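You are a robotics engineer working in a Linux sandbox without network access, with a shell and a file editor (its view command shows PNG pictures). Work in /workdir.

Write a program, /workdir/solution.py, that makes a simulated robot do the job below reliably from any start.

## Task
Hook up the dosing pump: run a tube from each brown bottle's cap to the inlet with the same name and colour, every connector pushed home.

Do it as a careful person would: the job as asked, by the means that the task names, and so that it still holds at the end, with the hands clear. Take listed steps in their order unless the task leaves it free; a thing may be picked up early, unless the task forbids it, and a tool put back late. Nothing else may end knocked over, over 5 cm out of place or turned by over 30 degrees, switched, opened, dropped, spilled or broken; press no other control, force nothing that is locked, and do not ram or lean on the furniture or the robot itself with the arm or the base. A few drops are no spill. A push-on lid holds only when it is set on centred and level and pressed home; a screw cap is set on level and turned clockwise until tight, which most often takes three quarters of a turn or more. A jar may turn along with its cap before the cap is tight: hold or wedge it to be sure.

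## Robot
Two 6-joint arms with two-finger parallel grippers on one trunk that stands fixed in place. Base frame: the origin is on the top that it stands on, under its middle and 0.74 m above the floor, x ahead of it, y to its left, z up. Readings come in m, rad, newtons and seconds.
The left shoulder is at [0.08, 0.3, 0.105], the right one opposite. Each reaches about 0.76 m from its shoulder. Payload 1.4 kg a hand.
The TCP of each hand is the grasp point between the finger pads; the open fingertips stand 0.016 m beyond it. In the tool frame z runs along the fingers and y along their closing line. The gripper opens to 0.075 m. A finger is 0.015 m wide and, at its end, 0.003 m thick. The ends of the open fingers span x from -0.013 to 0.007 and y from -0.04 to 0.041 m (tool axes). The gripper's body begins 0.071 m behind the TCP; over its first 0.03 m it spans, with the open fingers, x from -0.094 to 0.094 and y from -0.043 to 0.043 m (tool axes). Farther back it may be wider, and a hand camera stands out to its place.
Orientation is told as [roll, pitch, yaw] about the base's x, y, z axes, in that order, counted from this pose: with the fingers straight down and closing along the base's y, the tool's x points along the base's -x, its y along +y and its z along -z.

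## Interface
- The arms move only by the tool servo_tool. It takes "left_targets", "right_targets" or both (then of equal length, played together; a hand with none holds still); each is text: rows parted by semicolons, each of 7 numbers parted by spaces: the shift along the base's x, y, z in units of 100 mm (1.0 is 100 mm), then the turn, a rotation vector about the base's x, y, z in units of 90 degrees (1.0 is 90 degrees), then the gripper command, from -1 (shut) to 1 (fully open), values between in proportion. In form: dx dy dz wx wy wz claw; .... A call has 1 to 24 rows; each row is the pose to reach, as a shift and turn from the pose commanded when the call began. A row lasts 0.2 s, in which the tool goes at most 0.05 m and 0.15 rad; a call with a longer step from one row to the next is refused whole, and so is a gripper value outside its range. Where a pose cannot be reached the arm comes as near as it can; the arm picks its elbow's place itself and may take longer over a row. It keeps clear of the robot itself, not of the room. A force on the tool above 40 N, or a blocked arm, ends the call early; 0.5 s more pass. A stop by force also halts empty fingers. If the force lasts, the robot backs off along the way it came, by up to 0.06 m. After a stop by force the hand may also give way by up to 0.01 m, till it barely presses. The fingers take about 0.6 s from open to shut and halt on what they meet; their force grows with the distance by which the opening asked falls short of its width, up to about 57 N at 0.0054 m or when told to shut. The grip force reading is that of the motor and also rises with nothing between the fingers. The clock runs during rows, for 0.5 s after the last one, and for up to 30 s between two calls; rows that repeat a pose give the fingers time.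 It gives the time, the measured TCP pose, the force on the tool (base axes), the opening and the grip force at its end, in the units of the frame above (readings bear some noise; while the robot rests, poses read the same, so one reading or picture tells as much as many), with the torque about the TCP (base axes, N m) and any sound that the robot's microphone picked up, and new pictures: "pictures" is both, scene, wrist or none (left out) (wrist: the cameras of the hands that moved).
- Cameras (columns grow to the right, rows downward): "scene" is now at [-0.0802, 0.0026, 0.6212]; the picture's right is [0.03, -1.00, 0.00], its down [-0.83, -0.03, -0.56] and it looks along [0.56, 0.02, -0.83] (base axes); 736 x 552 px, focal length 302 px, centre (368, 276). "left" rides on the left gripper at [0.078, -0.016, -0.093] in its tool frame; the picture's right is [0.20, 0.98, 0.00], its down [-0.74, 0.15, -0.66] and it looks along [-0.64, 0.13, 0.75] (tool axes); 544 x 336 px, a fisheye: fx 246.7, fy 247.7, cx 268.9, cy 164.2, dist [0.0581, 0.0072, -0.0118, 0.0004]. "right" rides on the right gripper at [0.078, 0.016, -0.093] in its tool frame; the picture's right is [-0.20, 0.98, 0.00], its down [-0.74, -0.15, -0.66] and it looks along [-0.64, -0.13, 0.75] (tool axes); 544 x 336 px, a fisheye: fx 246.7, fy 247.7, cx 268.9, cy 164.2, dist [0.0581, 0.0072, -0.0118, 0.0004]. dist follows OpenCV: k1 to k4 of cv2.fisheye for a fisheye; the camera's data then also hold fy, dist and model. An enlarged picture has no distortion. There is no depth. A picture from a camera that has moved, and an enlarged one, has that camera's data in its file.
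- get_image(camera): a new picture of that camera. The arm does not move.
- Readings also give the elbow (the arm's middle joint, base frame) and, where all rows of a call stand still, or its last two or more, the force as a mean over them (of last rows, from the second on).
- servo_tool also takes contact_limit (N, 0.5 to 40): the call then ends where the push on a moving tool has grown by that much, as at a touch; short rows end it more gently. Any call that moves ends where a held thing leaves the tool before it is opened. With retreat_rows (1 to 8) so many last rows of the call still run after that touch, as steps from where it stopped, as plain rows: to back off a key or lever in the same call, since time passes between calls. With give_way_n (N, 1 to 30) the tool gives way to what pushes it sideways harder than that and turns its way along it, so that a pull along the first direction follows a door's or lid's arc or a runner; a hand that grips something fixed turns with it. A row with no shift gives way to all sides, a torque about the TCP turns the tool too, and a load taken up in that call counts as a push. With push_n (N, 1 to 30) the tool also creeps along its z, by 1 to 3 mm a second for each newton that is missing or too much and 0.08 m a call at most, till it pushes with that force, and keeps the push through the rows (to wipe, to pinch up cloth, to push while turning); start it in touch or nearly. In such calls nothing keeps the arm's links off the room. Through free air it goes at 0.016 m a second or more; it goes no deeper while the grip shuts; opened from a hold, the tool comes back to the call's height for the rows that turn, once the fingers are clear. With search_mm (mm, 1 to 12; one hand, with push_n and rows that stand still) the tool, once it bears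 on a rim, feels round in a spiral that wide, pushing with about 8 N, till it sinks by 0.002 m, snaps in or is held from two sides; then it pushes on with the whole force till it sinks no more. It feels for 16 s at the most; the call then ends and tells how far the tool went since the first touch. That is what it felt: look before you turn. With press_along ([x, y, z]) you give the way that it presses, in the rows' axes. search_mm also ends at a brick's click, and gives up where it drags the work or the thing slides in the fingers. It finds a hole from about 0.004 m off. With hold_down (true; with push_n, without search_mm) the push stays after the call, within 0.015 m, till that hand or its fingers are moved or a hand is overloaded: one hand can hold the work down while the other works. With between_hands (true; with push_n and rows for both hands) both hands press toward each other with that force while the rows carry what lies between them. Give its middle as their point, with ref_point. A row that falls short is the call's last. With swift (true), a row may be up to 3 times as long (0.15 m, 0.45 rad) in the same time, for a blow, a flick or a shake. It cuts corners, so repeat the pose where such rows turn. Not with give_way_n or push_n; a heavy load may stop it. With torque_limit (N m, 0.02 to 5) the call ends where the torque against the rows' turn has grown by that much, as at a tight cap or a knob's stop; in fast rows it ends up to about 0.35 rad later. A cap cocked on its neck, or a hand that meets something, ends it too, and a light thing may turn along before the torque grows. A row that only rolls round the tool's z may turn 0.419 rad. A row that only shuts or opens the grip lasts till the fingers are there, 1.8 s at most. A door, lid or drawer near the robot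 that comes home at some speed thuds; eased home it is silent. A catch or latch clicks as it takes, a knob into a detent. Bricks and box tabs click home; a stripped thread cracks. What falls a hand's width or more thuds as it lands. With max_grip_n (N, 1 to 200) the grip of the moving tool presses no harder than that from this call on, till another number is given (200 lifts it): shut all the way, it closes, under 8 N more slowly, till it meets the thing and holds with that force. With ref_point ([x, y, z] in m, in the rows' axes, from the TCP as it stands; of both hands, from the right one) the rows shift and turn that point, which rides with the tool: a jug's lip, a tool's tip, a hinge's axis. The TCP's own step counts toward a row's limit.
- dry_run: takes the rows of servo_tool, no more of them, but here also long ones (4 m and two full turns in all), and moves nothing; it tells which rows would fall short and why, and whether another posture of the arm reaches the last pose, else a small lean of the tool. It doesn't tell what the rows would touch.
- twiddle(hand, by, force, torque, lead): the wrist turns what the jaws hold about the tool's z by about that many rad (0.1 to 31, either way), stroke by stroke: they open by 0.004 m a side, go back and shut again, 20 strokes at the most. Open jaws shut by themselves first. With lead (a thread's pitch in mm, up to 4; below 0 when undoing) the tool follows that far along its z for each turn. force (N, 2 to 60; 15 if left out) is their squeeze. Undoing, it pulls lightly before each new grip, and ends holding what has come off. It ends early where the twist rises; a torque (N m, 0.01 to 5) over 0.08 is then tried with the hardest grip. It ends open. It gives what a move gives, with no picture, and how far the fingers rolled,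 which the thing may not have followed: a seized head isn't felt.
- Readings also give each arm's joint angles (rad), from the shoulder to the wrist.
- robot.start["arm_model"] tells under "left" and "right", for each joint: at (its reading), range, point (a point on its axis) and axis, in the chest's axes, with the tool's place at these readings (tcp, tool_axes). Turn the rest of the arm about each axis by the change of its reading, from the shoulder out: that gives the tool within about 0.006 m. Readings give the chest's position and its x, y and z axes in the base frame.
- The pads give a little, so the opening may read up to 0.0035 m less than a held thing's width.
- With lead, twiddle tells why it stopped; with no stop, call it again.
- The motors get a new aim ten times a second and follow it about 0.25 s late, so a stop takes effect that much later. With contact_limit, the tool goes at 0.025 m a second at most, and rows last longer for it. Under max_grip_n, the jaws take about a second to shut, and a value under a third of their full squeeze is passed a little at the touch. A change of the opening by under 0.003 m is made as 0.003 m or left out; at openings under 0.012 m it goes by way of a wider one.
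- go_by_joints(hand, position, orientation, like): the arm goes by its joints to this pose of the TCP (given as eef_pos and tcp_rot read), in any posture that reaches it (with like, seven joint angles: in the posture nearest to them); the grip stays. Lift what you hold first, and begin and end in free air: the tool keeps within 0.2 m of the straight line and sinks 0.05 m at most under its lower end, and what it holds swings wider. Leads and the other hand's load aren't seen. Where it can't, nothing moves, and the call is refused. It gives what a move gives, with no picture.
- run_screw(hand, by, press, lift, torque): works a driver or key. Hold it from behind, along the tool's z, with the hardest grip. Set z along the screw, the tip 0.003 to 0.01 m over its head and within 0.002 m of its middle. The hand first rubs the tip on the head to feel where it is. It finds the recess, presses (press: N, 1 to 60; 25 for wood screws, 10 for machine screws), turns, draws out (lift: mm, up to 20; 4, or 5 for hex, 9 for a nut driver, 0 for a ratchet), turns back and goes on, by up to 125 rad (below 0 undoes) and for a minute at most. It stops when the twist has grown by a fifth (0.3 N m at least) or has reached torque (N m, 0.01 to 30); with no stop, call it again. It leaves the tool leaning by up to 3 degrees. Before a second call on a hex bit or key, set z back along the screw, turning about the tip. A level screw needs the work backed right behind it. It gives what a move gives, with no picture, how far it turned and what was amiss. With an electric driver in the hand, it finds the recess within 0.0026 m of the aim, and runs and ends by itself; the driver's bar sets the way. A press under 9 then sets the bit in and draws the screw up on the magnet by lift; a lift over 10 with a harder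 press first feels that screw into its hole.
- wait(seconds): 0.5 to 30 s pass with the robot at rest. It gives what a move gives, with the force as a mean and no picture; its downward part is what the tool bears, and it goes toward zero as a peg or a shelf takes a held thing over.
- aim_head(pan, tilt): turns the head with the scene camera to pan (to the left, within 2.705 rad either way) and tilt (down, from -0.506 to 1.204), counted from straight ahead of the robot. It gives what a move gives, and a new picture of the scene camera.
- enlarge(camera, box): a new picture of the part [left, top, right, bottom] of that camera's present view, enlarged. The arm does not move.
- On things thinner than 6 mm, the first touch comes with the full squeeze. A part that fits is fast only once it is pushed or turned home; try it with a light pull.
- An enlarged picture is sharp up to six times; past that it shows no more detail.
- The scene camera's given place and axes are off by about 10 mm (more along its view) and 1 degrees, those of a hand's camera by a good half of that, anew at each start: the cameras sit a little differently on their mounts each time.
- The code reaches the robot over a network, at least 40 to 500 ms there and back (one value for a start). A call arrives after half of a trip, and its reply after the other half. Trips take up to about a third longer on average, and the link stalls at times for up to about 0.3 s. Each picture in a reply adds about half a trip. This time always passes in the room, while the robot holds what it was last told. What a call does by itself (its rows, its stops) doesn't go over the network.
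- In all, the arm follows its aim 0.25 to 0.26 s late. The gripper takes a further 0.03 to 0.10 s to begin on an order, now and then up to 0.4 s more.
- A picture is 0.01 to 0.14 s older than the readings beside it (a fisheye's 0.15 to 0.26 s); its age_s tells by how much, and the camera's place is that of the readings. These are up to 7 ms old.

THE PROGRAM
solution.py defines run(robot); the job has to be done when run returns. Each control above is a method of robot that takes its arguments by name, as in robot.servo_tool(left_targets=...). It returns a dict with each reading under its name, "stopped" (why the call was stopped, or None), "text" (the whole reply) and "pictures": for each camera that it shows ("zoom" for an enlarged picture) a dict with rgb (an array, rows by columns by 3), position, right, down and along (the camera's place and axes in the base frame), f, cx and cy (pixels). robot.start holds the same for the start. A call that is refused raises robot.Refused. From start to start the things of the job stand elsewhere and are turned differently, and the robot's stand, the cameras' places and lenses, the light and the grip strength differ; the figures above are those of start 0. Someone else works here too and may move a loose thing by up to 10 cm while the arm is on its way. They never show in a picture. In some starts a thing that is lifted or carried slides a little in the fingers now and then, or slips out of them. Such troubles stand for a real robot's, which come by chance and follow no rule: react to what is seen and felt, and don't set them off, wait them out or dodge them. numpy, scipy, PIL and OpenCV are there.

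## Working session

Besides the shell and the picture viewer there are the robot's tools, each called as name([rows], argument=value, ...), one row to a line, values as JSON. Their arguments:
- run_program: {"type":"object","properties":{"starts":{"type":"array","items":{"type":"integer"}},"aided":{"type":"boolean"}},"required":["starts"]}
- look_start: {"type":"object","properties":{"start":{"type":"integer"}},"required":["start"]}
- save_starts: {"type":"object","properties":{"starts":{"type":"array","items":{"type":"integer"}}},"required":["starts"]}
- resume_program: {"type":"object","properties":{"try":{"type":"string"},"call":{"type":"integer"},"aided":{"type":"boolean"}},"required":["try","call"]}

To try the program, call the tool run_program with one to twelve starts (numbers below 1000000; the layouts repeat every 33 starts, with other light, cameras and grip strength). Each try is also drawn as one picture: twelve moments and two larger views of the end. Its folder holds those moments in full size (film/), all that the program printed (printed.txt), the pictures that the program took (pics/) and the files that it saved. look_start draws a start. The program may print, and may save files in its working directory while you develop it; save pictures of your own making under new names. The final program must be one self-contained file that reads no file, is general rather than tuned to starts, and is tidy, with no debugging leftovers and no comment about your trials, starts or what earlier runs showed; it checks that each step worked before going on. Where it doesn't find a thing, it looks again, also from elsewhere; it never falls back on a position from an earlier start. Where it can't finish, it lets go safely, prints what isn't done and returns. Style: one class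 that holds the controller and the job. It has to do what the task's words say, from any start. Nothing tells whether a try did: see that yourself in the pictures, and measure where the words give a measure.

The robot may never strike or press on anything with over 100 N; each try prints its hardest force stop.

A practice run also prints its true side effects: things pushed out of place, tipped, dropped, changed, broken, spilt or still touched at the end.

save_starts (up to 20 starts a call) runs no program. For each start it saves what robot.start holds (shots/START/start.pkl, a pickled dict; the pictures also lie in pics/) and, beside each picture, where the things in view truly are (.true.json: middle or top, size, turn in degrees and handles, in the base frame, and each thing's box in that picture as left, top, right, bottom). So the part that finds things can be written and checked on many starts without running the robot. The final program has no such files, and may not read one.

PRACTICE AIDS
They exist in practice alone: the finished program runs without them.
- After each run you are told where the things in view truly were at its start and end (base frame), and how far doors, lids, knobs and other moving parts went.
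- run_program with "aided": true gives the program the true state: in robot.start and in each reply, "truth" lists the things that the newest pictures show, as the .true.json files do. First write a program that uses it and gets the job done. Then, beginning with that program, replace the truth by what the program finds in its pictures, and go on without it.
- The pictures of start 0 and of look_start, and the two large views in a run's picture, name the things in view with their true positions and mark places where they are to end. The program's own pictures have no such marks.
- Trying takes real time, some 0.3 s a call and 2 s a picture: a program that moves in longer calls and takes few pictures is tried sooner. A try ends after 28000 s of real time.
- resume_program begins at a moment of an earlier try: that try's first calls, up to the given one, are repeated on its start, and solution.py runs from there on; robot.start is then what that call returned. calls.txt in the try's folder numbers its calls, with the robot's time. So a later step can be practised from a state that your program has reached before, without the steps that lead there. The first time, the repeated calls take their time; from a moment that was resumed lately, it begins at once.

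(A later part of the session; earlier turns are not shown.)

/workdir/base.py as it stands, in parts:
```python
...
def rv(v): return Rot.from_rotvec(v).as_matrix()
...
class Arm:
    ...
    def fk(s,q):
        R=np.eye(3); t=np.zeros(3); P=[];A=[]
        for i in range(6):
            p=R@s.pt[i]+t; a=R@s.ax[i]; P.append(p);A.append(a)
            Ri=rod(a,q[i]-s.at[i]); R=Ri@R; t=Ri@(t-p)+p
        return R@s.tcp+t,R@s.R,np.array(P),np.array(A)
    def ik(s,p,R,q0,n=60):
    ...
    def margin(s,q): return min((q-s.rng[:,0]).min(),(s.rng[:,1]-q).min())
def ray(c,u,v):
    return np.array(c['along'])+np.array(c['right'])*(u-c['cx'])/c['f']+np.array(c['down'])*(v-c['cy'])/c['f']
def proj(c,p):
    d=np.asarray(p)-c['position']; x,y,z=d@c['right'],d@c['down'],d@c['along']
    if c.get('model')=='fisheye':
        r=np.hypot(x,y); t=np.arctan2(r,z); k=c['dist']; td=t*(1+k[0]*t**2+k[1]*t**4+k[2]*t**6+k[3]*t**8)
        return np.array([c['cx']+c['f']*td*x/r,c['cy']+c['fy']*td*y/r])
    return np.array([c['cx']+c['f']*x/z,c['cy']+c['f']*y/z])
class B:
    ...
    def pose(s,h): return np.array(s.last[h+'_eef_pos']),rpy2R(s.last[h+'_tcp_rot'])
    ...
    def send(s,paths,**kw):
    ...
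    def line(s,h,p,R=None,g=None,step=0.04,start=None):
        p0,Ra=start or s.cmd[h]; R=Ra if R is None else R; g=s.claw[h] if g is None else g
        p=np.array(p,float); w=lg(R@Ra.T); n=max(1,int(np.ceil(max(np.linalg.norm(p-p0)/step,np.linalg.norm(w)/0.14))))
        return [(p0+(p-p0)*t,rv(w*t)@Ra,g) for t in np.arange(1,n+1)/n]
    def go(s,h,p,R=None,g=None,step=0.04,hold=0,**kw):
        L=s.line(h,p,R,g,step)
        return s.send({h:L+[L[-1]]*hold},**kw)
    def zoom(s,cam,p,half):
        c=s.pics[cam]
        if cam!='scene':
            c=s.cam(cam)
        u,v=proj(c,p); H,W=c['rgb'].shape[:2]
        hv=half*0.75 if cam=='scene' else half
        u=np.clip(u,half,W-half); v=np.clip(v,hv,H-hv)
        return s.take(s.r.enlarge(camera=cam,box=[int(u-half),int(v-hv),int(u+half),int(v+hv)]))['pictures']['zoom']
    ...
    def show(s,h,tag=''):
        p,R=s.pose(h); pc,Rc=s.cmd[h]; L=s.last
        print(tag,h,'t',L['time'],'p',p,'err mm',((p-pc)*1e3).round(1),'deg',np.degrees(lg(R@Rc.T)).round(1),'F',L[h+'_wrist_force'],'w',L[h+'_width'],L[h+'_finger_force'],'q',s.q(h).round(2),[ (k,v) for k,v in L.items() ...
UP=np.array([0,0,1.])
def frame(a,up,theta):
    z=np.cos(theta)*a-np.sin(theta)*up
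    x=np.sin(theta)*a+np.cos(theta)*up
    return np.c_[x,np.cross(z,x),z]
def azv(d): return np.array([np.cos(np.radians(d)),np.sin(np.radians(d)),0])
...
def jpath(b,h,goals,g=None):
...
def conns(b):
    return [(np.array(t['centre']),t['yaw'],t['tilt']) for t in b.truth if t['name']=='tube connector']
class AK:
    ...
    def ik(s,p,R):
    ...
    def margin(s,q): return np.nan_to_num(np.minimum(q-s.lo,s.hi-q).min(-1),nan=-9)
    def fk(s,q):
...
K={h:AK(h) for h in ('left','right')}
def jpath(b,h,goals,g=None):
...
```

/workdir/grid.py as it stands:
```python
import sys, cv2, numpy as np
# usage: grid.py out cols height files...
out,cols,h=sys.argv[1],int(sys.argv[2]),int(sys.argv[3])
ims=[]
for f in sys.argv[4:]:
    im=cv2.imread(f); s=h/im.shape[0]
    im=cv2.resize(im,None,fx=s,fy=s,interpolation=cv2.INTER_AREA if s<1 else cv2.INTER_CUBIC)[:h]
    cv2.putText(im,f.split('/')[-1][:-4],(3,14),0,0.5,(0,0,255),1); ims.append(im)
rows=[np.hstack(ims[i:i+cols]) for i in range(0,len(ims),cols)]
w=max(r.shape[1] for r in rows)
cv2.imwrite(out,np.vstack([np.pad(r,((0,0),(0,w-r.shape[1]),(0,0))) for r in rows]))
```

```bash
cd /workdir; R=$(ls -d runs/* | tail -1); cut -c1-330 $R/printed.txt; ls $R/pics/*.png | xargs -n1 basename | tr '\n' ' '
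```

```text
 left t 3.6 p [0.314  0.3232 0.0609] err mm [ 2.  -2.   4.4] deg [-1.  -0.5 -0. ] F [-0.3, -0.4, 1.1] w 0.0342 0.2 q [ 0.34  0.12  2.11  1.07  2.   -1.18] []
 right t 3.6 p [ 0.322  -0.1654  0.0601] err mm [ 1.  -0.2  3.6] deg [1.  0.2 0. ] F [-0.4, -0.5, 0.0] w 0.0342 0.0 q [ 0.76  0.48  1.65  1.33  1.9  -0.78] []
STOPPED stopped in row 6 (left hand): the force on the tool changed by as much as was asked; the commanded pose now lies on the row's line, as far along as the tool got
touch left t 7.6 p [0.3137 0.324  0.0157] err mm [0. 0. 0.] deg [0. 0. 0.] F [0.3, -0.7, 0.3] w 0.0342 0.1 q [ 0.34  0.22  2.21  0.89  2.01 -1.18] []
[0.312  0.3252 0.0165]
time: 7.6
left_eef_pos: [0.3137, 0.324, 0.0157]
left_tcp_rot: [0.003, 0.473, -1.553]
left_wrist_force: [0.3, -0.7, 0.3]
left_wrist_torque: [0.01, -0.02, 0.01]
left_width: 0.0342
left_finger_force: 0.1
shut left t 9.8 p [0.3135 0.324  0.0158] err mm [-0.2  0.   0.1] deg [-0.   0.  -0.1] F [0.5, 0.1, 2.2] w 0.0104 57.0 q [ 0.34  0.22  2.21  0.89  2.01 -1.18] []
STOPPED stopped in row 6 (right hand): the force on the tool changed by as much as was asked; the commanded pose now lies on the row's line, as far along as the tool got
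touch right t 12.8 p [ 0.3231 -0.1647  0.0227] err mm [0. 0. 0.] deg [0. 0. 0.] F [-0.1, 1.5, 1.3] w 0.0342 0.1 q [ 0.76  0.53  1.72  1.2   1.9  -0.78] []
[ 0.321  -0.1652  0.0165]
time: 12.8
left_eef_pos: [0.3135, 0.3241, 0.0158]
left_tcp_rot: [0.003, 0.473, -1.555]
left_wrist_force: [0.3, 0.2, 0.1]
left_wrist_torque: [-0.01, 0.02, -0.02]
left_width: 0.0104
left_finger_force: 5
shut right t 15.0 p [ 0.3227 -0.1651  0.0234] err mm [-0.4 -0.4  0.7] deg [-0.2  0.2  0. ] F [-1.1, -0.8, 1.0] w 0.0104 57.2 q [ 0.76  0.53  1.72  1.2   1.9  -0.78] []
lift left t 17.1 p [0.3135 0.3049 0.1115] err mm [-0.5  0.9 -4.2] deg [0.7 0.4 0.1] F [-0.8, 0.3, -1.2] w 0.0104 56.8 q [ 0.26 -0.    1.93  1.28  1.74 -1.29] []
lift right t 17.1 p [ 0.3213 -0.1466  0.1188] err mm [-1.5 -1.9 -3.9] deg [-1.5  0.5 -0.1] F [-0.6, -0.6, -1.2] w 0.0104 57.2 q [ 0.72  0.33  1.52  1.43  1.71 -0.86] []
[(array([ 0.41 , -0.148,  0.006]), 3.0, 90), (array([0.387, 0.345, 0.006]), -177.0, 90), (array([ 0.269, -0.275,  0.006]), 2.0, 90), (array([0.227, 0.217, 0.006]), -170.0, 88), (array([ 0.316, -0.142,  0.103]), 5.0, 75), (array([0.315, 0.304, 0.1  ]), -172.0, 73), (array([ 0.232, -0.197,  0.006]), -5.0, 90), (array([0.271, 0.295
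turned left t 20.5 p [0.3005 0.1311 0.1587] err mm [ 0.5  1.1 -1.3] deg [ 0.8  0.1 -0. ] F [0.4, 0.9, 0.5] w 0.0104 57.2 q [ 0.18 -0.19  2.08  0.94  0.51 -1.21] []
turned right t 20.5 p [ 0.3004 -0.0507  0.1586] err mm [ 0.4 -0.7 -1.4] deg [-1.3 -0.4  0.3] F [2.4, 0.7, 0.7] w 0.0104 56.7 q [ 0.48 -0.18  2.12  0.5   0.67 -0.75] []
[(array([ 0.41 , -0.148,  0.006]), 3.0, 90), (array([0.387, 0.345, 0.006]), -177.0, 90), (array([ 0.269, -0.275,  0.006]), 2.0, 90), (array([ 0.294, -0.041,  0.16 ]), 23.0, 4), (array([0.301, 0.122, 0.15 ]), -157.0, 4), (array([ 0.232, -0.197,  0.006]), -5.0, 90), (array([0.271, 0.295, 0.006]), 176.0, 90)]
000_left.png 000_right.png 000_scene.png 001_left.png 001_right.png 001_scene.png 002_zoom.png 003_zoom.png 004_zoom.png 005_zoom.png 007_zoom.png 008_zoom.png 011_zoom.png 013_zoom.png 014_zoom.png 017_zoom.png 018_left.png 018_right.png 018_scene.png 019_zoom.png 020_zoom.png 021_left.png 021_right.png 021_scene.png 022_zoom.png 023_zoom.png 024_zoom.png 
```

```bash
cd /workdir && P=runs/008_start0/pics; python3 grid.py v/a.png 4 400 $P/002_zoom.png $P/007_zoom.png $P/011_zoom.png $P/022_zoom.png $P/004_zoom.png $P/013_zoom.png $P/017_zoom.png $P/023_zoom.png; python3 grid.py v/b.png 2 480 $P/018_scene.png $P/024_zoom.png $P/021_left.png $P/021_right.png
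```

```text
(no output)
```

View /workdir/v/a.png

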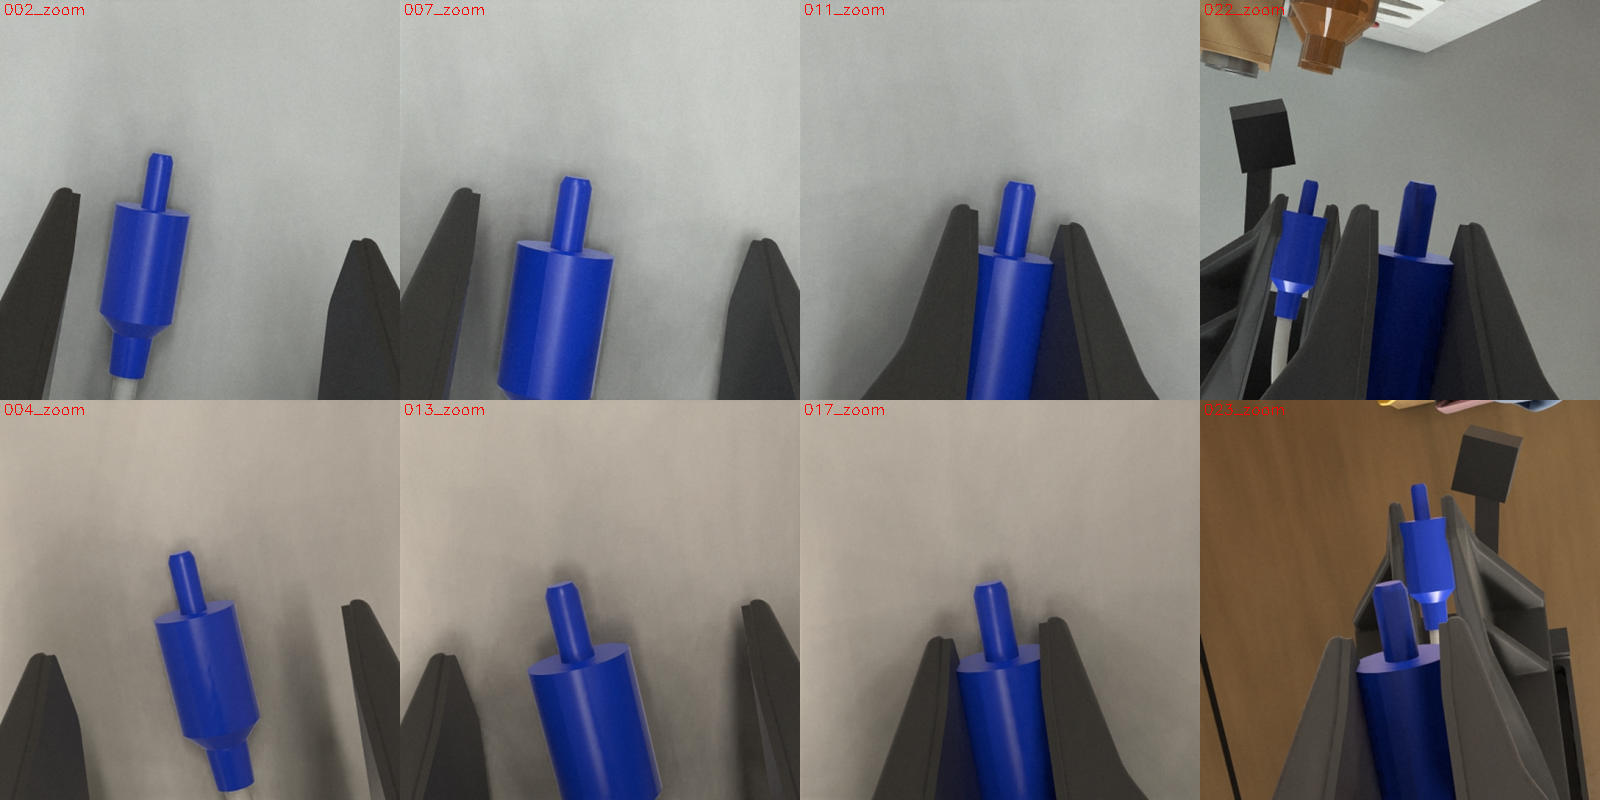

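View /workdir/v/b.png

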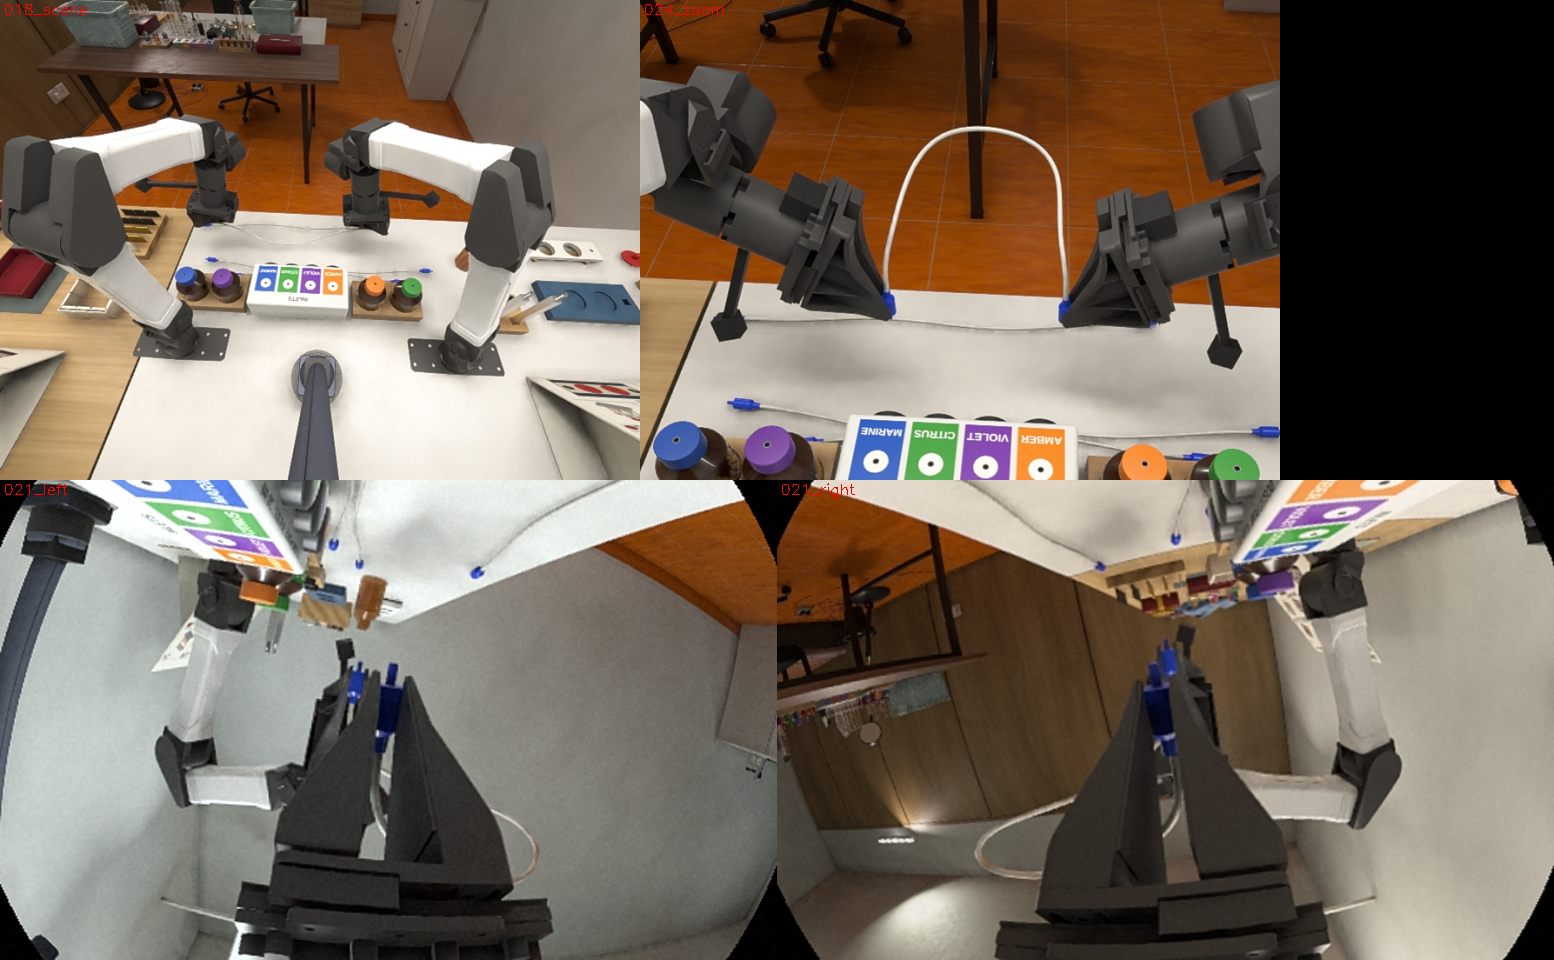

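```bash
cd /workdir && cat > meas.py <<'E'
from base import *
from scipy.optimize import least_squares
P='runs/004_start0/pics/'
def load(f):
    c={k:np.array(v) for k,v in json.load(open(f+'.json')).items()}; c['rgb']=cv2.imread(f+'.png')[...,::-1].copy(); return c
def cen(c,u,v,r=12):
    u=int(u*552/450); v=int(v*552/450); g=c['rgb'][v-r:v+r,u-r:u+r].max(2).astype(float); m=g<(g.min()+np.median(g))/2
    y,x=np.nonzero(m); return np.array([x.mean()+u-r+.5,y.mean()+v-r+.5]),2*np.sqrt(m.sum()/np.pi)
def blue(c,u,v,r=60):
    u=int(u*552/450); v=int(v*552/450); v0=max(0,v-25); g=c['rgb'][v0:v+25,u-r:u+r].astype(float); m=g[...,2]-g[...,0]>50
    y,x=np.nonzero(m); return np.array([(x.min()+x.max())/2+u-r+.5,y.mean()+v0+.5])
Z=[load(P+f'00{i}_zoom') for i in (1,2,3)]
obs=[(Z[0],cen(Z[0],110,177)[0],(0.175,0.295,0.104)),(Z[0],cen(Z[0],323,187)[0],(0.175,0.215,0.104)),(Z[2],cen(Z[2],208,232)[0],(0.175,-0.115,0.104)),(Z[2],cen(Z[2],424,243)[0],(0.175,-0.195,0.104)),
(Z[0],blue(Z[0],226,16),(0.312,0.327,0.006)),(Z[0],blue(Z[0],268,93),(0.271,0.295,0.006)),(Z[2],blue(Z[2],253,51),(0.321,-0.167,0.006)),(Z[2],blue(Z[2],499,159),(0.269,-0.275,0.006))]
def adj(c,x):
    c=dict(c); c['position']=c['position']+x[:3]
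    for k in ('right','down','along'): c[k]=rv(x[3:])@c[k]
    return c
f=lambda x:np.concatenate([proj(adj(c,x),p)-u for c,u,p in obs]+[x*[100,100,100,60,60,60]])
r=least_squares(f,np.zeros(6)); print(r.x,r.fun.round(1))
c=adj(Z[1],r.x)
def on(c,uv,z): d=ray(c,*uv); return c['position']+d*(z-c['position'][2])/d[2]
for u,v in [(728,225),(857,232),(985,239),(1114,245)]:
    uv,d=cen(c,u-600,v); print(on(c,uv,0.078),d/c['f']*np.linalg.norm(on(c,uv,0.078)-c['position']))
def ortho(c,x0,x1,y0,y1,z,s=0.0002):
    y,x=np.meshgrid(np.arange(y1,y0,-s),np.arange(x1,x0,-s)); d=np.stack([x,y,x*0+z],-1)-c['position']; w=d@c['along']
    o=cv2.remap(c['rgb'][...,::-1].copy(),(c['cx']+c['f']*(d@c['right'])/w-.5).astype('f4'),(c['cy']+c['f']*(d@c['down'])/w-.5).astype('f4'),cv2.INTER_LINEAR)
    for k in np.arange(np.ceil(y0*100),y1*100): cv2.line(o,(int((y1-k/100)/s),0),(int((y1-k/100)/s),12),(0,0,255),1); cv2.putText(o,str(int(k)),(int((y1-k/100)/s)+2,22),0,0.4,(0,0,255))
    for k in np.arange(np.ceil(x0*100),x1*100): cv2.line(o,(0,int((x1-k/100)/s)),(12,int((x1-k/100)/s)),(0,0,255),1); cv2.putText(o,str(int(k)),(14,int((x1-k/100)/s)+4),0,0.4,(0,0,255))
    return o
a=ortho(c,0.12,0.25,-0.08,0.18,0.078)
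b=np.hstack([ortho(adj(Z[2],r.x),0.14,0.21,-0.22,-0.09,0.104),ortho(adj(Z[0],r.x),0.14,0.21,0.19,0.32,0.104)])
w=min(a.shape[1],b.shape[1]); cv2.imwrite('v/a.png',np.vstack([a[:,:w],b[:,:w]]))
E
python3 meas.py
```

```text
[ 0.0023 -0.0005 -0.0079 -0.0198 -0.019   0.0133] [ 0.9  0.1  0.8  0.2 -0.5 -0.1 -1.1 -0.  -0.4  0.5 -1.8 -0.8  0.9  0.7  1.1 -0.4  0.2 -0.  -0.8 -1.2 -1.1  0.8]
[0.1768 0.1239 0.078 ] 0.004906860479837198
[0.1768 0.0739 0.078 ] 0.004841652487644015
[0.1768 0.0239 0.078 ] 0.004768575573225444
[ 0.1768 -0.026   0.078 ] 0.004784458459395306
```

View /workdir/v/a.png

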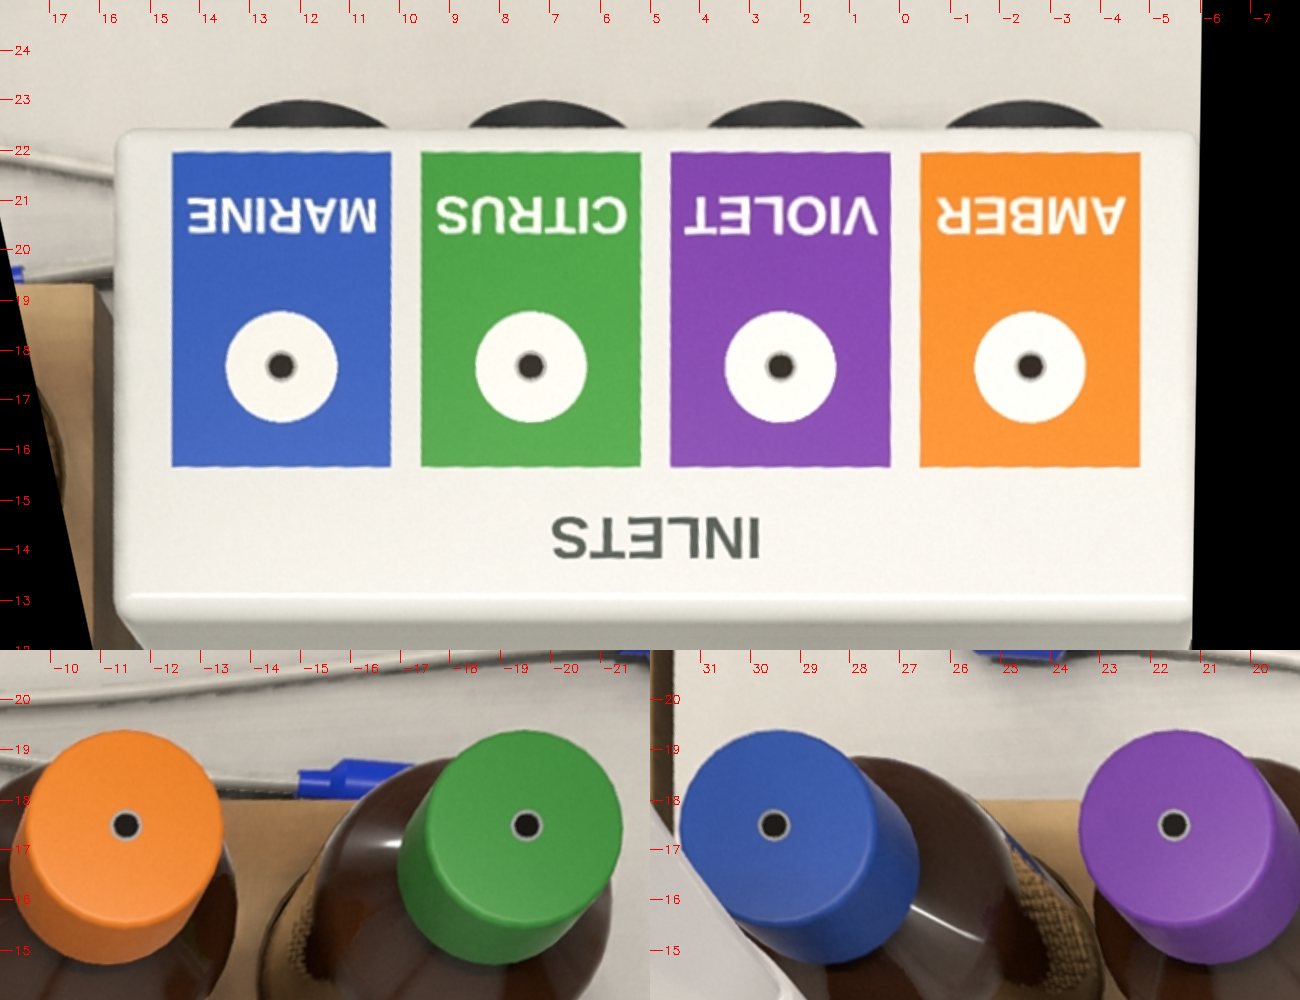

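```bash
cd /workdir && cat >> base.py <<'E'
TH=np.radians(63); APEX=np.array([-0.005,0,0.016])
def near(b,p):
    c=min(conns(b),key=lambda c:np.linalg.norm(c[0]-p)); return c
def tip(b,h): p,R=b.pose(h); return p+R@APEX
def extra(r): return [l for l in r['text'].split('\n') if not l.startswith(('left_','right_','chest','head','time','left joints','right joints'))]
E
cat > e3.py <<'E'
def run(robot):
    b=B(robot); b.truth=robot.start['truth']
    T={'left':(np.array([0.387,0.345,0.006]),azv(93)),'right':(np.array([0.410,-0.148,0.006]),azv(-87))}
    W=0.034/0.0375-1
    G={}
    for h,(c,a) in T.items():
        R=frame(a,UP,TH); p=c*[1,1,0]-a*0.007-R@APEX; G[h]=(p,R)
    b.send({h:jpath(b,h,[(G[h][0]+UP*0.08,frame(T[h][1],UP,1.5)),(G[h][0]+UP*0.025,G[h][1])],W) for h in T},pictures='wrist')
    for h in T:
        b.zoom(h,b.pose(h)[0]+b.pose(h)[1]@[0.0,0,0.008],50)
        r=b.go(h,G[h][0]-UP*0.012,step=0.01,contact_limit=6); 
        b.zoom(h,b.pose(h)[0]+b.pose(h)[1]@[0.0,0,0.008],50)
        b.go(h,b.cmd[h][0],g=-1,hold=4); b.show(h,'shut')
        b.zoom(h,b.pose(h)[0]+b.pose(h)[1]@[0.0,0,0.008],50)
    b.send({h:b.line(h,b.cmd[h][0]+UP*0.08+T[h][1]*-0.02,frame(T[h][1],UP,1.5),step=0.02) for h in T})
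    h='left'; S=np.array([0.1765,0.124,0.079]); R=frame(-UP,azv(58),TH)
    goal={'left':[([0.32,0.17,0.16],frame(-UP,azv(80),TH)),(S+UP*0.06-R@APEX,R)],'right':[([0.34,-0.08,0.16],frame(-UP,azv(-90),TH)),([0.32,-0.05,0.16],frame(-UP,azv(-80),TH))]}
    b.send({h:jpath(b,h,goal[h]) for h in T},pictures='both')
    for dz in (0.045,0.028):
        c,yaw,tilt=near(b,tip(b,h)); print(c,yaw,tilt)
        b.go(h,b.cmd[h][0]+S+UP*dz-c,pictures='both'); b.show(h)
        b.zoom(h,b.pose(h)[0]+b.pose(h)[1]@[0.0,0,0.008]-UP*0.01,90)
    c,yaw,tilt=near(b,tip(b,h)); print(c,yaw,tilt)
    b.go(h,b.cmd[h][0]+S+UP*0.022-c,pictures='both'); b.show(h)
    c,yaw,tilt=near(b,tip(b,h)); print(c,yaw,tilt)
    b.zoom(h,b.pose(h)[0]+b.pose(h)[1]@[0.0,0,0.008],50)
    r=b.go(h,b.cmd[h][0],hold=3,push_n=25,search_mm=5,press_along=[0,0,-1],pictures='both'); b.show(h,'search'); print(extra(r))
    c,yaw,tilt=near(b,tip(b,h)); print(c,yaw,tilt)
    b.zoom(h,b.pose(h)[0]+b.pose(h)[1]@[0.0,0,0.008],50)
    b.zoom('scene',S,100)
E
cat base.py e3.py > solution.py
cat > last.sh <<'E'
#!/bin/bash
cd /workdir; R=$(ls -d runs/* | tail -1); echo $R; ls $R/pics/*.png | xargs -n1 basename | sed 's/.png//' | tr '\n' ' '
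E
chmod +x last.sh
```

```text
(no output)
```

run_program(starts=[0], aided=true)

```text
start 0: the program crashed; ended at 15 s after 12 calls; force stops 0; side effects: feed tube a is still touched; feed tube b is still touched; picture: runs/009_start0/film.png
truly, at the start (base frame, m): feed tube middle [0.398, 0.099, 0.003]; tube connector middle [0.41, -0.148, 0.006], turned 3.0 degrees; tube connector middle [0.387, 0.345, 0.006], turned -177.0 degrees; feed tube middle [0.255, -0.028, 0.004]; tube connector middle [0.269, -0.275, 0.006], turned 2.0 degrees; tube connector middle [0.227, 0.217, 0.006], turned -170.0 degrees; feed tube middle [0.317, 0.08, 0.003]; tube connector middle [0.321, -0.167, 0.006], turned 1.0 degrees; tube connector middle [0.312, 0.327, 0.006], turned -179.0 degrees; feed tube middle [0.251, 0.049, 0.003]; tube connector middle [0.232, -0.197, 0.006], turned -5.0 degrees; tube connector middle [0.271, 0.295, 0.006], turned 176.0 degrees; catch bottle middle [0.3, -0.383, 0.046], turned 90.0 degrees; catch bottle middle [0.3, -0.467, 0.046], turned 90.0 degrees; marine feed bottle middle [0.175, 0.295, 0.055], turned 90.0 degrees; black divider middle [0.395, 0.525, 0.03], turned 90.0 degrees
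truly, at the end (base frame, m): feed tube middle [0.397, 0.1, 0.048]; tube connector middle [0.404, -0.119, 0.077], turned 9.0 degrees; tube connector middle [0.394, 0.319, 0.076], turned -168.0 degrees; feed tube middle [0.255, -0.028, 0.004]; tube connector middle [0.269, -0.275, 0.006], turned 2.0 degrees; tube connector middle [0.227, 0.217, 0.006], turned -170.0 degrees; feed tube middle [0.317, 0.08, 0.003]; tube connector middle [0.321, -0.167, 0.006], turned 1.0 degrees; tube connector middle [0.312, 0.327, 0.006], turned -179.0 degrees; feed tube middle [0.251, 0.049, 0.003]; tube connector middle [0.232, -0.197, 0.006], turned -5.0 degrees; tube connector middle [0.271, 0.295, 0.006], turned 176.0 degrees; black divider middle [0.395, 0.525, 0.03], turned 90.0 degrees; black divider middle [0.365, 0.525, 0.03], turned 90.0 degrees; marine feed bottle middle [0.175, 0.295, 0.055], turned 90.0 degrees; yellow divider middle [0.335, 0.525, 0.03], turned 90.0 degrees
shut left t 8.1 p [0.3943 0.3347 0.0142] err mm [ 6.8 -0.5  9.7] deg [ 0.4 -1.6 -0.4] F [-0.6, -0.9, 4.2] w 0.0104 57.1 q [ 0.24  0.46  1.88  0.92  2.04 -1.25] []
STOPPED stopped in row 4 (right hand): the force on the tool changed by as much as was asked; the commanded pose now lies on the row's line, as far along as the tool got
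shut right t 12.8 p [ 0.4103 -0.1388  0.026 ] err mm [ 0.2 -0.2 -0.5] deg [0. 0. 0.] F [-0.5, -1.0, -0.2] w 0.0104 56.8 q [ 0.68  0.84  1.2   1.39  1.95 -0.9 ] []
Traceback (most recent call last):
  File "solution.py", line 193, in run
    b.send({h:jpath(b,h,goal[h]) for h in T},pictures='both')
              ~~~~~^^^^^^^^^^^^^
  File "solution.py", line 163, in jpath
    q=K[h].ik(np.array(p),R); assert K[h].margin(q)>0,(h,p,q)
                                     ^^^^^^^^^^^^^^^^
AssertionError: ('left', [0.32, 0.17, 0.16], array([-0.0133,  0.1261,  1.7707,  1.5501, -1.0747,  1.9148]))
```

```bash
/workdir/last.sh
```

```text
runs/009_start0
000_left 000_right 000_scene 001_left 001_right 002_zoom 005_zoom 007_zoom 008_zoom 010_zoom 013_zoom 
```

```bash
cd /workdir && sed -i 's/\[0.32,0.17,0.16\],frame(-UP,azv(80),TH)/[0.29,0.15,0.16],frame(-UP,azv(100),TH)/' e3.py && python3 - <<'E'
from base import *
S=np.array([0.1765,0.124,0.079])
for az in (50,58,65,75,90,110,130):
  R=frame(-UP,azv(az),TH)
  print(az,[K['left'].margin(K['left'].ik(S+UP*d-R@APEX,R)).round(2) for d in (0.012,0.04,0.06)])
for p,az,h in (([0.29,0.15,0.16],100,'left'),([0.34,-0.08,0.16],-90,'right'),([0.32,-0.05,0.16],-80,'right')):
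  print(K[h].margin(K[h].ik(np.array(p),frame(-UP,azv(az),TH))))
E
cat base.py e3.py > solution.py
```

```text
50 [np.float64(-0.26), np.float64(-0.26), np.float64(-0.26)]
58 [np.float64(-0.09), np.float64(-0.09), np.float64(-0.12)]
65 [np.float64(0.09), np.float64(0.08), np.float64(-0.01)]
75 [np.float64(0.41), np.float64(0.29), np.float64(0.2)]
90 [np.float64(0.39), np.float64(0.5), np.float64(0.5)]
110 [np.float64(0.24), np.float64(0.35), np.float64(0.38)]
130 [np.float64(0.21), np.float64(0.27), np.float64(0.31)]
0.5119544160039804
0.5263181619172641
0.4893452354167782
```

```bash
cd /workdir && sed -i 's/azv(58)/azv(70)/' e3.py && cat base.py e3.py > solution.py
```

```text
(no output)
```

run_program(starts=[0], aided=true)

```text
start 0: the program ran to its end; ended at 40 s after 22 calls; force stops 0; side effects: feed tube a is still touched; feed tube b is still touched; feed tube is still touched; picture: runs/010_start0/film.png
truly, at the start (base frame, m): feed tube middle [0.398, 0.099, 0.003]; tube connector middle [0.41, -0.148, 0.006], turned 3.0 degrees; tube connector middle [0.387, 0.345, 0.006], turned -177.0 degrees; feed tube middle [0.255, -0.028, 0.004]; tube connector middle [0.269, -0.275, 0.006], turned 2.0 degrees; tube connector middle [0.227, 0.217, 0.006], turned -170.0 degrees; feed tube middle [0.317, 0.08, 0.003]; tube connector middle [0.321, -0.167, 0.006], turned 1.0 degrees; tube connector middle [0.312, 0.327, 0.006], turned -179.0 degrees; feed tube middle [0.251, 0.049, 0.003]; tube connector middle [0.232, -0.197, 0.006], turned -5.0 degrees; tube connector middle [0.271, 0.295, 0.006], turned 176.0 degrees; catch bottle middle [0.3, -0.383, 0.046], turned 90.0 degrees; catch bottle middle [0.3, -0.467, 0.046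], turned 90.0 degrees; marine feed bottle middle [0.175, 0.295, 0.055], turned 90.0 degrees; black divider middle [0.395, 0.525, 0.03], turned 90.0 degrees
truly, at the end (base frame, m): feed tube middle [0.29, 0.074, 0.222]; tube connector middle [0.314, -0.043, 0.151], turned 31.0 degrees; tube connector middle [0.183, 0.133, 0.095], turned -178.0 degrees; feed tube middle [0.255, -0.028, 0.004]; tube connector middle [0.269, -0.275, 0.006], turned 2.0 degrees; tube connector middle [0.227, 0.217, 0.006], turned -170.0 degrees; feed tube middle [0.317, 0.08, 0.003]; tube connector middle [0.321, -0.167, 0.006], turned 1.0 degrees; tube connector middle [0.312, 0.327, 0.006], turned -179.0 degrees; feed tube middle [0.251, 0.049, 0.003]; tube connector middle [0.232, -0.197, 0.006], turned -5.0 degrees; tube connector middle [0.271, 0.295, 0.006], turned 176.0 degrees; violet feed bottle middle [0.175, 0.215, 0.055], turned 90.0 degrees; dosing pump middle [0.184, 0.049, 0.039], turned 90.0 degrees; marine feed bottle middle [0.174, 0.296, 0.055], turned 92.0 degrees; amber feed bottle middle [0.175, -0.115, 0.055], turned 90.0 degrees
shut left t 8.1 p [0.3957 0.3347 0.0142] err mm [ 8.2 -0.5  9.7] deg [ 0.4 -1.9 -0.3] F [-0.3, -0.9, 4.2] w 0.0104 57.1 q [ 0.24  0.46  1.88  0.92  2.04 -1.25] []
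STOPPED stopped in row 4 (right hand): the force on the tool changed by as much as was asked; the commanded pose now lies on the row's line, as far along as the tool got
shut right t 12.8 p [ 0.4102 -0.1382  0.0258] err mm [-0.2  0.2  0. ] deg [-0.1 -0.1 -0.1] F [-1.5, -1.2, -0.6] w 0.0104 56.9 q [ 0.68  0.84  1.2   1.39  1.95 -0.9 ] []
[0.192 0.139 0.135] -175.0 4
 left t 19.2 p [0.1808 0.1263 0.1401] err mm [14.1  1.8  9.3] deg [ 0.9 -0.8  2.4] F [2.5, 0.4, 0.8] w 0.0104 57.6 q [ 0.33 -0.42  2.29  1.23  0.49 -1.53] []
[0.179 0.126 0.123] -175.0 4
 left t 20.4 p [0.1759 0.1242 0.1236] err mm [11.7  1.7  8.8] deg [ 0.9 -0.9  2.3] F [1.4, 0.0, 0.4] w 0.0104 56.8 q [ 0.35 -0.44  2.37  1.14  0.49 -1.49] []
[0.174 0.125 0.106] -175.0 4
 left t 21.6 p [0.1777 0.1234 0.1196] err mm [11.   1.9  9.8] deg [ 0.7 -1.3  2.2] F [0.2, 0.5, 0.6] w 0.0104 56.5 q [ 0.35 -0.44  2.39  1.11  0.49 -1.49] []
[0.177 0.123 0.102] -175.0 4
search left t 39.7 p [0.1836 0.1363 0.1088] err mm [16.9 14.8 -1. ] deg [-0.3 -2.1  0. ] F [0.8, -1.9, 6.0] w 0.0104 56.8 q [ 0.26 -0.33  2.37  1.25  0.48 -1.77] []
['the left tool went since the first touch: [0.0056, 0.0101, 0.0008]']
[0.183 0.133 0.095] -178.0 2
```

```bash
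/workdir/last.sh
```

```text
runs/010_start0
000_left 000_right 000_scene 001_left 001_right 002_zoom 005_zoom 007_zoom 008_zoom 010_zoom 013_zoom 015_left 015_right 015_scene 016_left 016_scene 017_zoom 018_left 018_scene 019_zoom 020_left 020_scene 021_zoom 022_left 022_scene 023_zoom 024_zoom 
```

```bash
cd /workdir && P=runs/010_start0/pics; python3 grid.py v/a.png 4 400 $P/005_zoom.png $P/007_zoom.png $P/010_zoom.png $P/013_zoom.png $P/017_zoom.png $P/019_zoom.png $P/021_zoom.png $P/023_zoom.png $P/020_scene.png $P/024_zoom.png $P/022_scene.png
```

```text
(no output)
```

View /workdir/v/a.png

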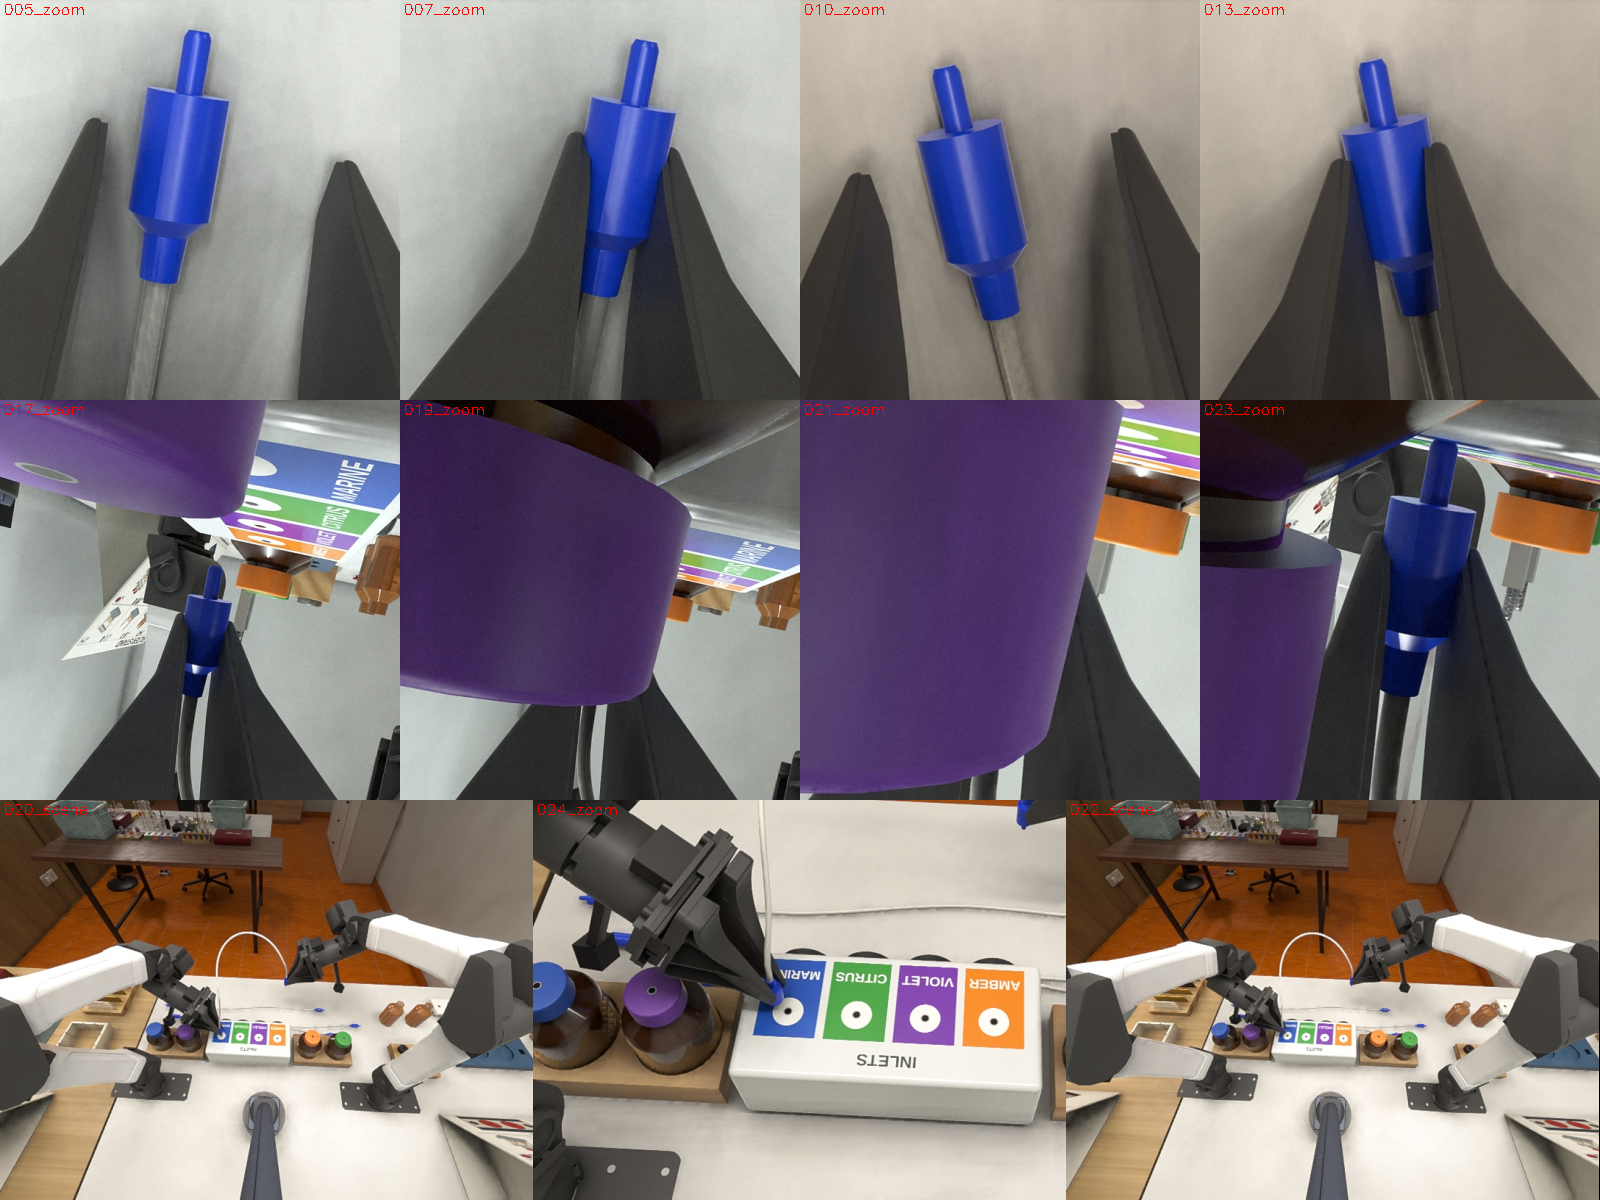

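```bash
cd /workdir && cat >> base.py <<'E'
def hand_balls(h,w=0.012):
    sg=-1 if h=='left' else 1; B=[]
    for s in (-1,1):
        y=w/2
        B+=[(0.004,s*(y+0.003),0.0,0.004),(0.002,s*(y+0.005),-0.015,0.006),(0.0,s*(y+0.008),-0.032,0.008),(-0.002,s*(y+0.013),-0.05,0.011),
            (-0.016,s*(y+0.003),0.0,0.004),(-0.03,s*(y+0.005),-0.016,0.006),(-0.046,s*(y+0.008),-0.035,0.008),(-0.066,s*(y+0.011),-0.052,0.010),(-0.084,s*(y+0.013),-0.06,0.011)]
        B+=[(x,s*0.031,-0.076,0.013) for x in (-0.082,-0.056,-0.03,-0.003)]
    B+=[(-0.044,0,z,0.031) for z in (-0.10,-0.13,-0.16)]+[(-0.082,0,-0.097,0.014)]
    B+=[(0.086,sg*0.018,-0.103,0.019)]+[(x,sg*0.018*(x+0.044)/0.13,-0.112,0.009) for x in (0.0,0.02,0.04,0.06)]
    return np.array(B)
def balls(h,q,w=0.012):
    p,R,(S,E,J,W,v)=K[h].fk(q); H=hand_balls(h,w)
    P=[p[...,None,:]+H[:,:3]@np.swapaxes(R,-1,-2)]; r=[H[:,3]]
    for a,c,n,rad in ((S,E,6,0.045),(E,J,6,0.042),(J,W+v*0.035,3,0.036),(W-v*0.04,W-v*0.075,2,0.035)):
        t=np.linspace(0,1,n)[:,None]; P.append(a[...,None,:]*(1-t)+c[...,None,:]*t); r.append(np.full(n,rad))
    return np.concatenate(P,-2),np.concatenate(r)
def box_d(P,lo,hi):
    d=np.maximum(np.array(lo)-P,P-np.array(hi)); return np.linalg.norm(np.maximum(d,0),axis=-1)+np.minimum(d.max(-1),0)
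def cyl_d(P,x,y,r,top):
    a=np.hypot(P[...,0]-x,P[...,1]-y)-r; c=P[...,2]-top
    return np.hypot(np.maximum(a,0),np.maximum(c,0))+np.minimum(np.maximum(a,c),0)
def room_d(P,X=0.175):
    D=[box_d(P,(X-0.05,-0.06,-1),(X+0.05,0.157,0.079)),box_d(P,(X,-0.05,-1),(X+0.068,0.147,0.062)),box_d(P,(X-0.043,0.168,-1),(X+0.043,0.342,0.03)),box_d(P,(X-0.043,-0.242,-1),(X+0.043,-0.068,0.03))]
    for y in (0.295,0.215,-0.115,-0.195): D+=[cyl_d(P,X,y,0.032,0.07),cyl_d(P,X,y,0.02,0.104)]
    D+=[cyl_d(P,X+0.125,-0.383,0.024,0.092),cyl_d(P,X+0.125,-0.467,0.024,0.092),cyl_d(P,X-0.037,-0.385,0.012,0.176),cyl_d(P,X+0.01,-0.385,0.03,0.04)]
    return np.min(D,0)
E
cat > feas3.py <<'E'
from base import *
import sys
for X in (0.175,0.225):
 S={'marine cap':(X,0.295,0.104),'violet cap':(X,0.215,0.104),'marine in':(X,0.124,0.079),'citrus in':(X,0.074,0.079),'violet in':(X,0.024,0.079),'amber in':(X,-0.026,0.079),'amber cap':(X,-0.115,0.104),'citrus cap':(X,-0.195,0.104)}
 for th in (58,):
  print(X,'theta',th,'joint margin (0.1 rad) / clearance (5 mm)'); print(' '*18+''.join(f'{a:<6d}' for a in range(-180,180,60))+' '+''.join(f'{a:<6d}' for a in range(-180,180,60)))
  for h in K:
    for n,p in S.items():
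        o='';o2=''
        for az in range(-180,180,10):
            R=frame(-UP,azv(az),np.radians(th))
            q=K[h].ik(np.array(p)+UP*np.array([0.012,0.06])[:,None]-R@APEX,np.array([R,R])); m=K[h].margin(q).min()
            if m<0: o+='.';o2+='.';continue
            P,r=balls(h,q); far=np.linalg.norm(P[0]-p,axis=-1)>0.04
            c=(room_d(P,X)-r)[:,far].min()
            o+=str(min(9,int(m*10))); o2+='x' if c<0 else str(min(9,int(c/0.005)))
        print(f'{h:6s}{n:11s} {o} {o2}')
E
python3 feas3.py
```

```text
0.175 theta 58 joint margin (0.1 rad) / clearance (5 mm)
                  -180  -120  -60   0     60    120    -180  -120  -60   0     60    120   
left  marine cap  .................................... ....................................
left  violet cap  ................................01.. ................................56..
left  marine in   0........................13433223342 5........................xxx02235555
left  citrus in   1......................0354333233454 5......................51xxxx3555555
left  violet in   2.....................03565433344554 5.....................30xxxxxx455555
left  amber in    1.....................25676544456754 5.....................30xxxxxx455555
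left  amber cap   ......................25689888898763 ......................64100002566666
left  citrus cap  ......................26799999998750 ......................64100002566666
right marine cap  ....799999996....................... ....665200001.......................
right violet cap  ..4789999999762..................... ..6666520000146.....................
right marine in   0467888778887540.................... 5555554xxxxxx035....................
right citrus in   145776666677653..................... 5555554xxxxxx03.....................
right violet in   145765444557652..................... 55555553xxxx155.....................
right amber in    245544333456530..................... 555543220xxx234.....................
right amber cap   024443344531........................ 665466555655........................
right citrus cap  ..02011............................. ..13666.............................
0.225 theta 58 joint margin (0.1 rad) / clearance (5 mm)
                  -180  -120  -60   0     60    120    -180  -120  -60   0     60    120   
left  marine cap  1220.............................021 6666.............................666
left  violet cap  31...........................0243223 66...........................5566666
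left  marine in   420......................13543322334 555......................xxx02235555
left  citrus in   520.....................145543333446 555.....................1xxxx3555555
left  violet in   41.....................1456544444565 55.....................0xxxxxx455555
left  amber in    41....................03567655556665 55....................30xxxxxx455555
left  amber cap   1.....................04679988899865 6.....................64100002566666
left  citrus cap  .......................4689999999763 .......................4100002566666
right marine cap  ....79999997........................ ....66520000........................
right violet cap  .1679999999874...................... .6666652000014......................
right marine in   256898888997651..................... 5555554xxxxxx03.....................
right citrus in   356877666787541....................0 5555554xxxxxx03....................5
right violet in   456665555676530....................1 55555553xxxx155....................5
right amber in    45654444456541.....................2 555543220xxx23.....................5
right amber cap   355443445530.......................1 666666555655.......................6
right citrus cap  343234420..........................1 666666663..........................6
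```

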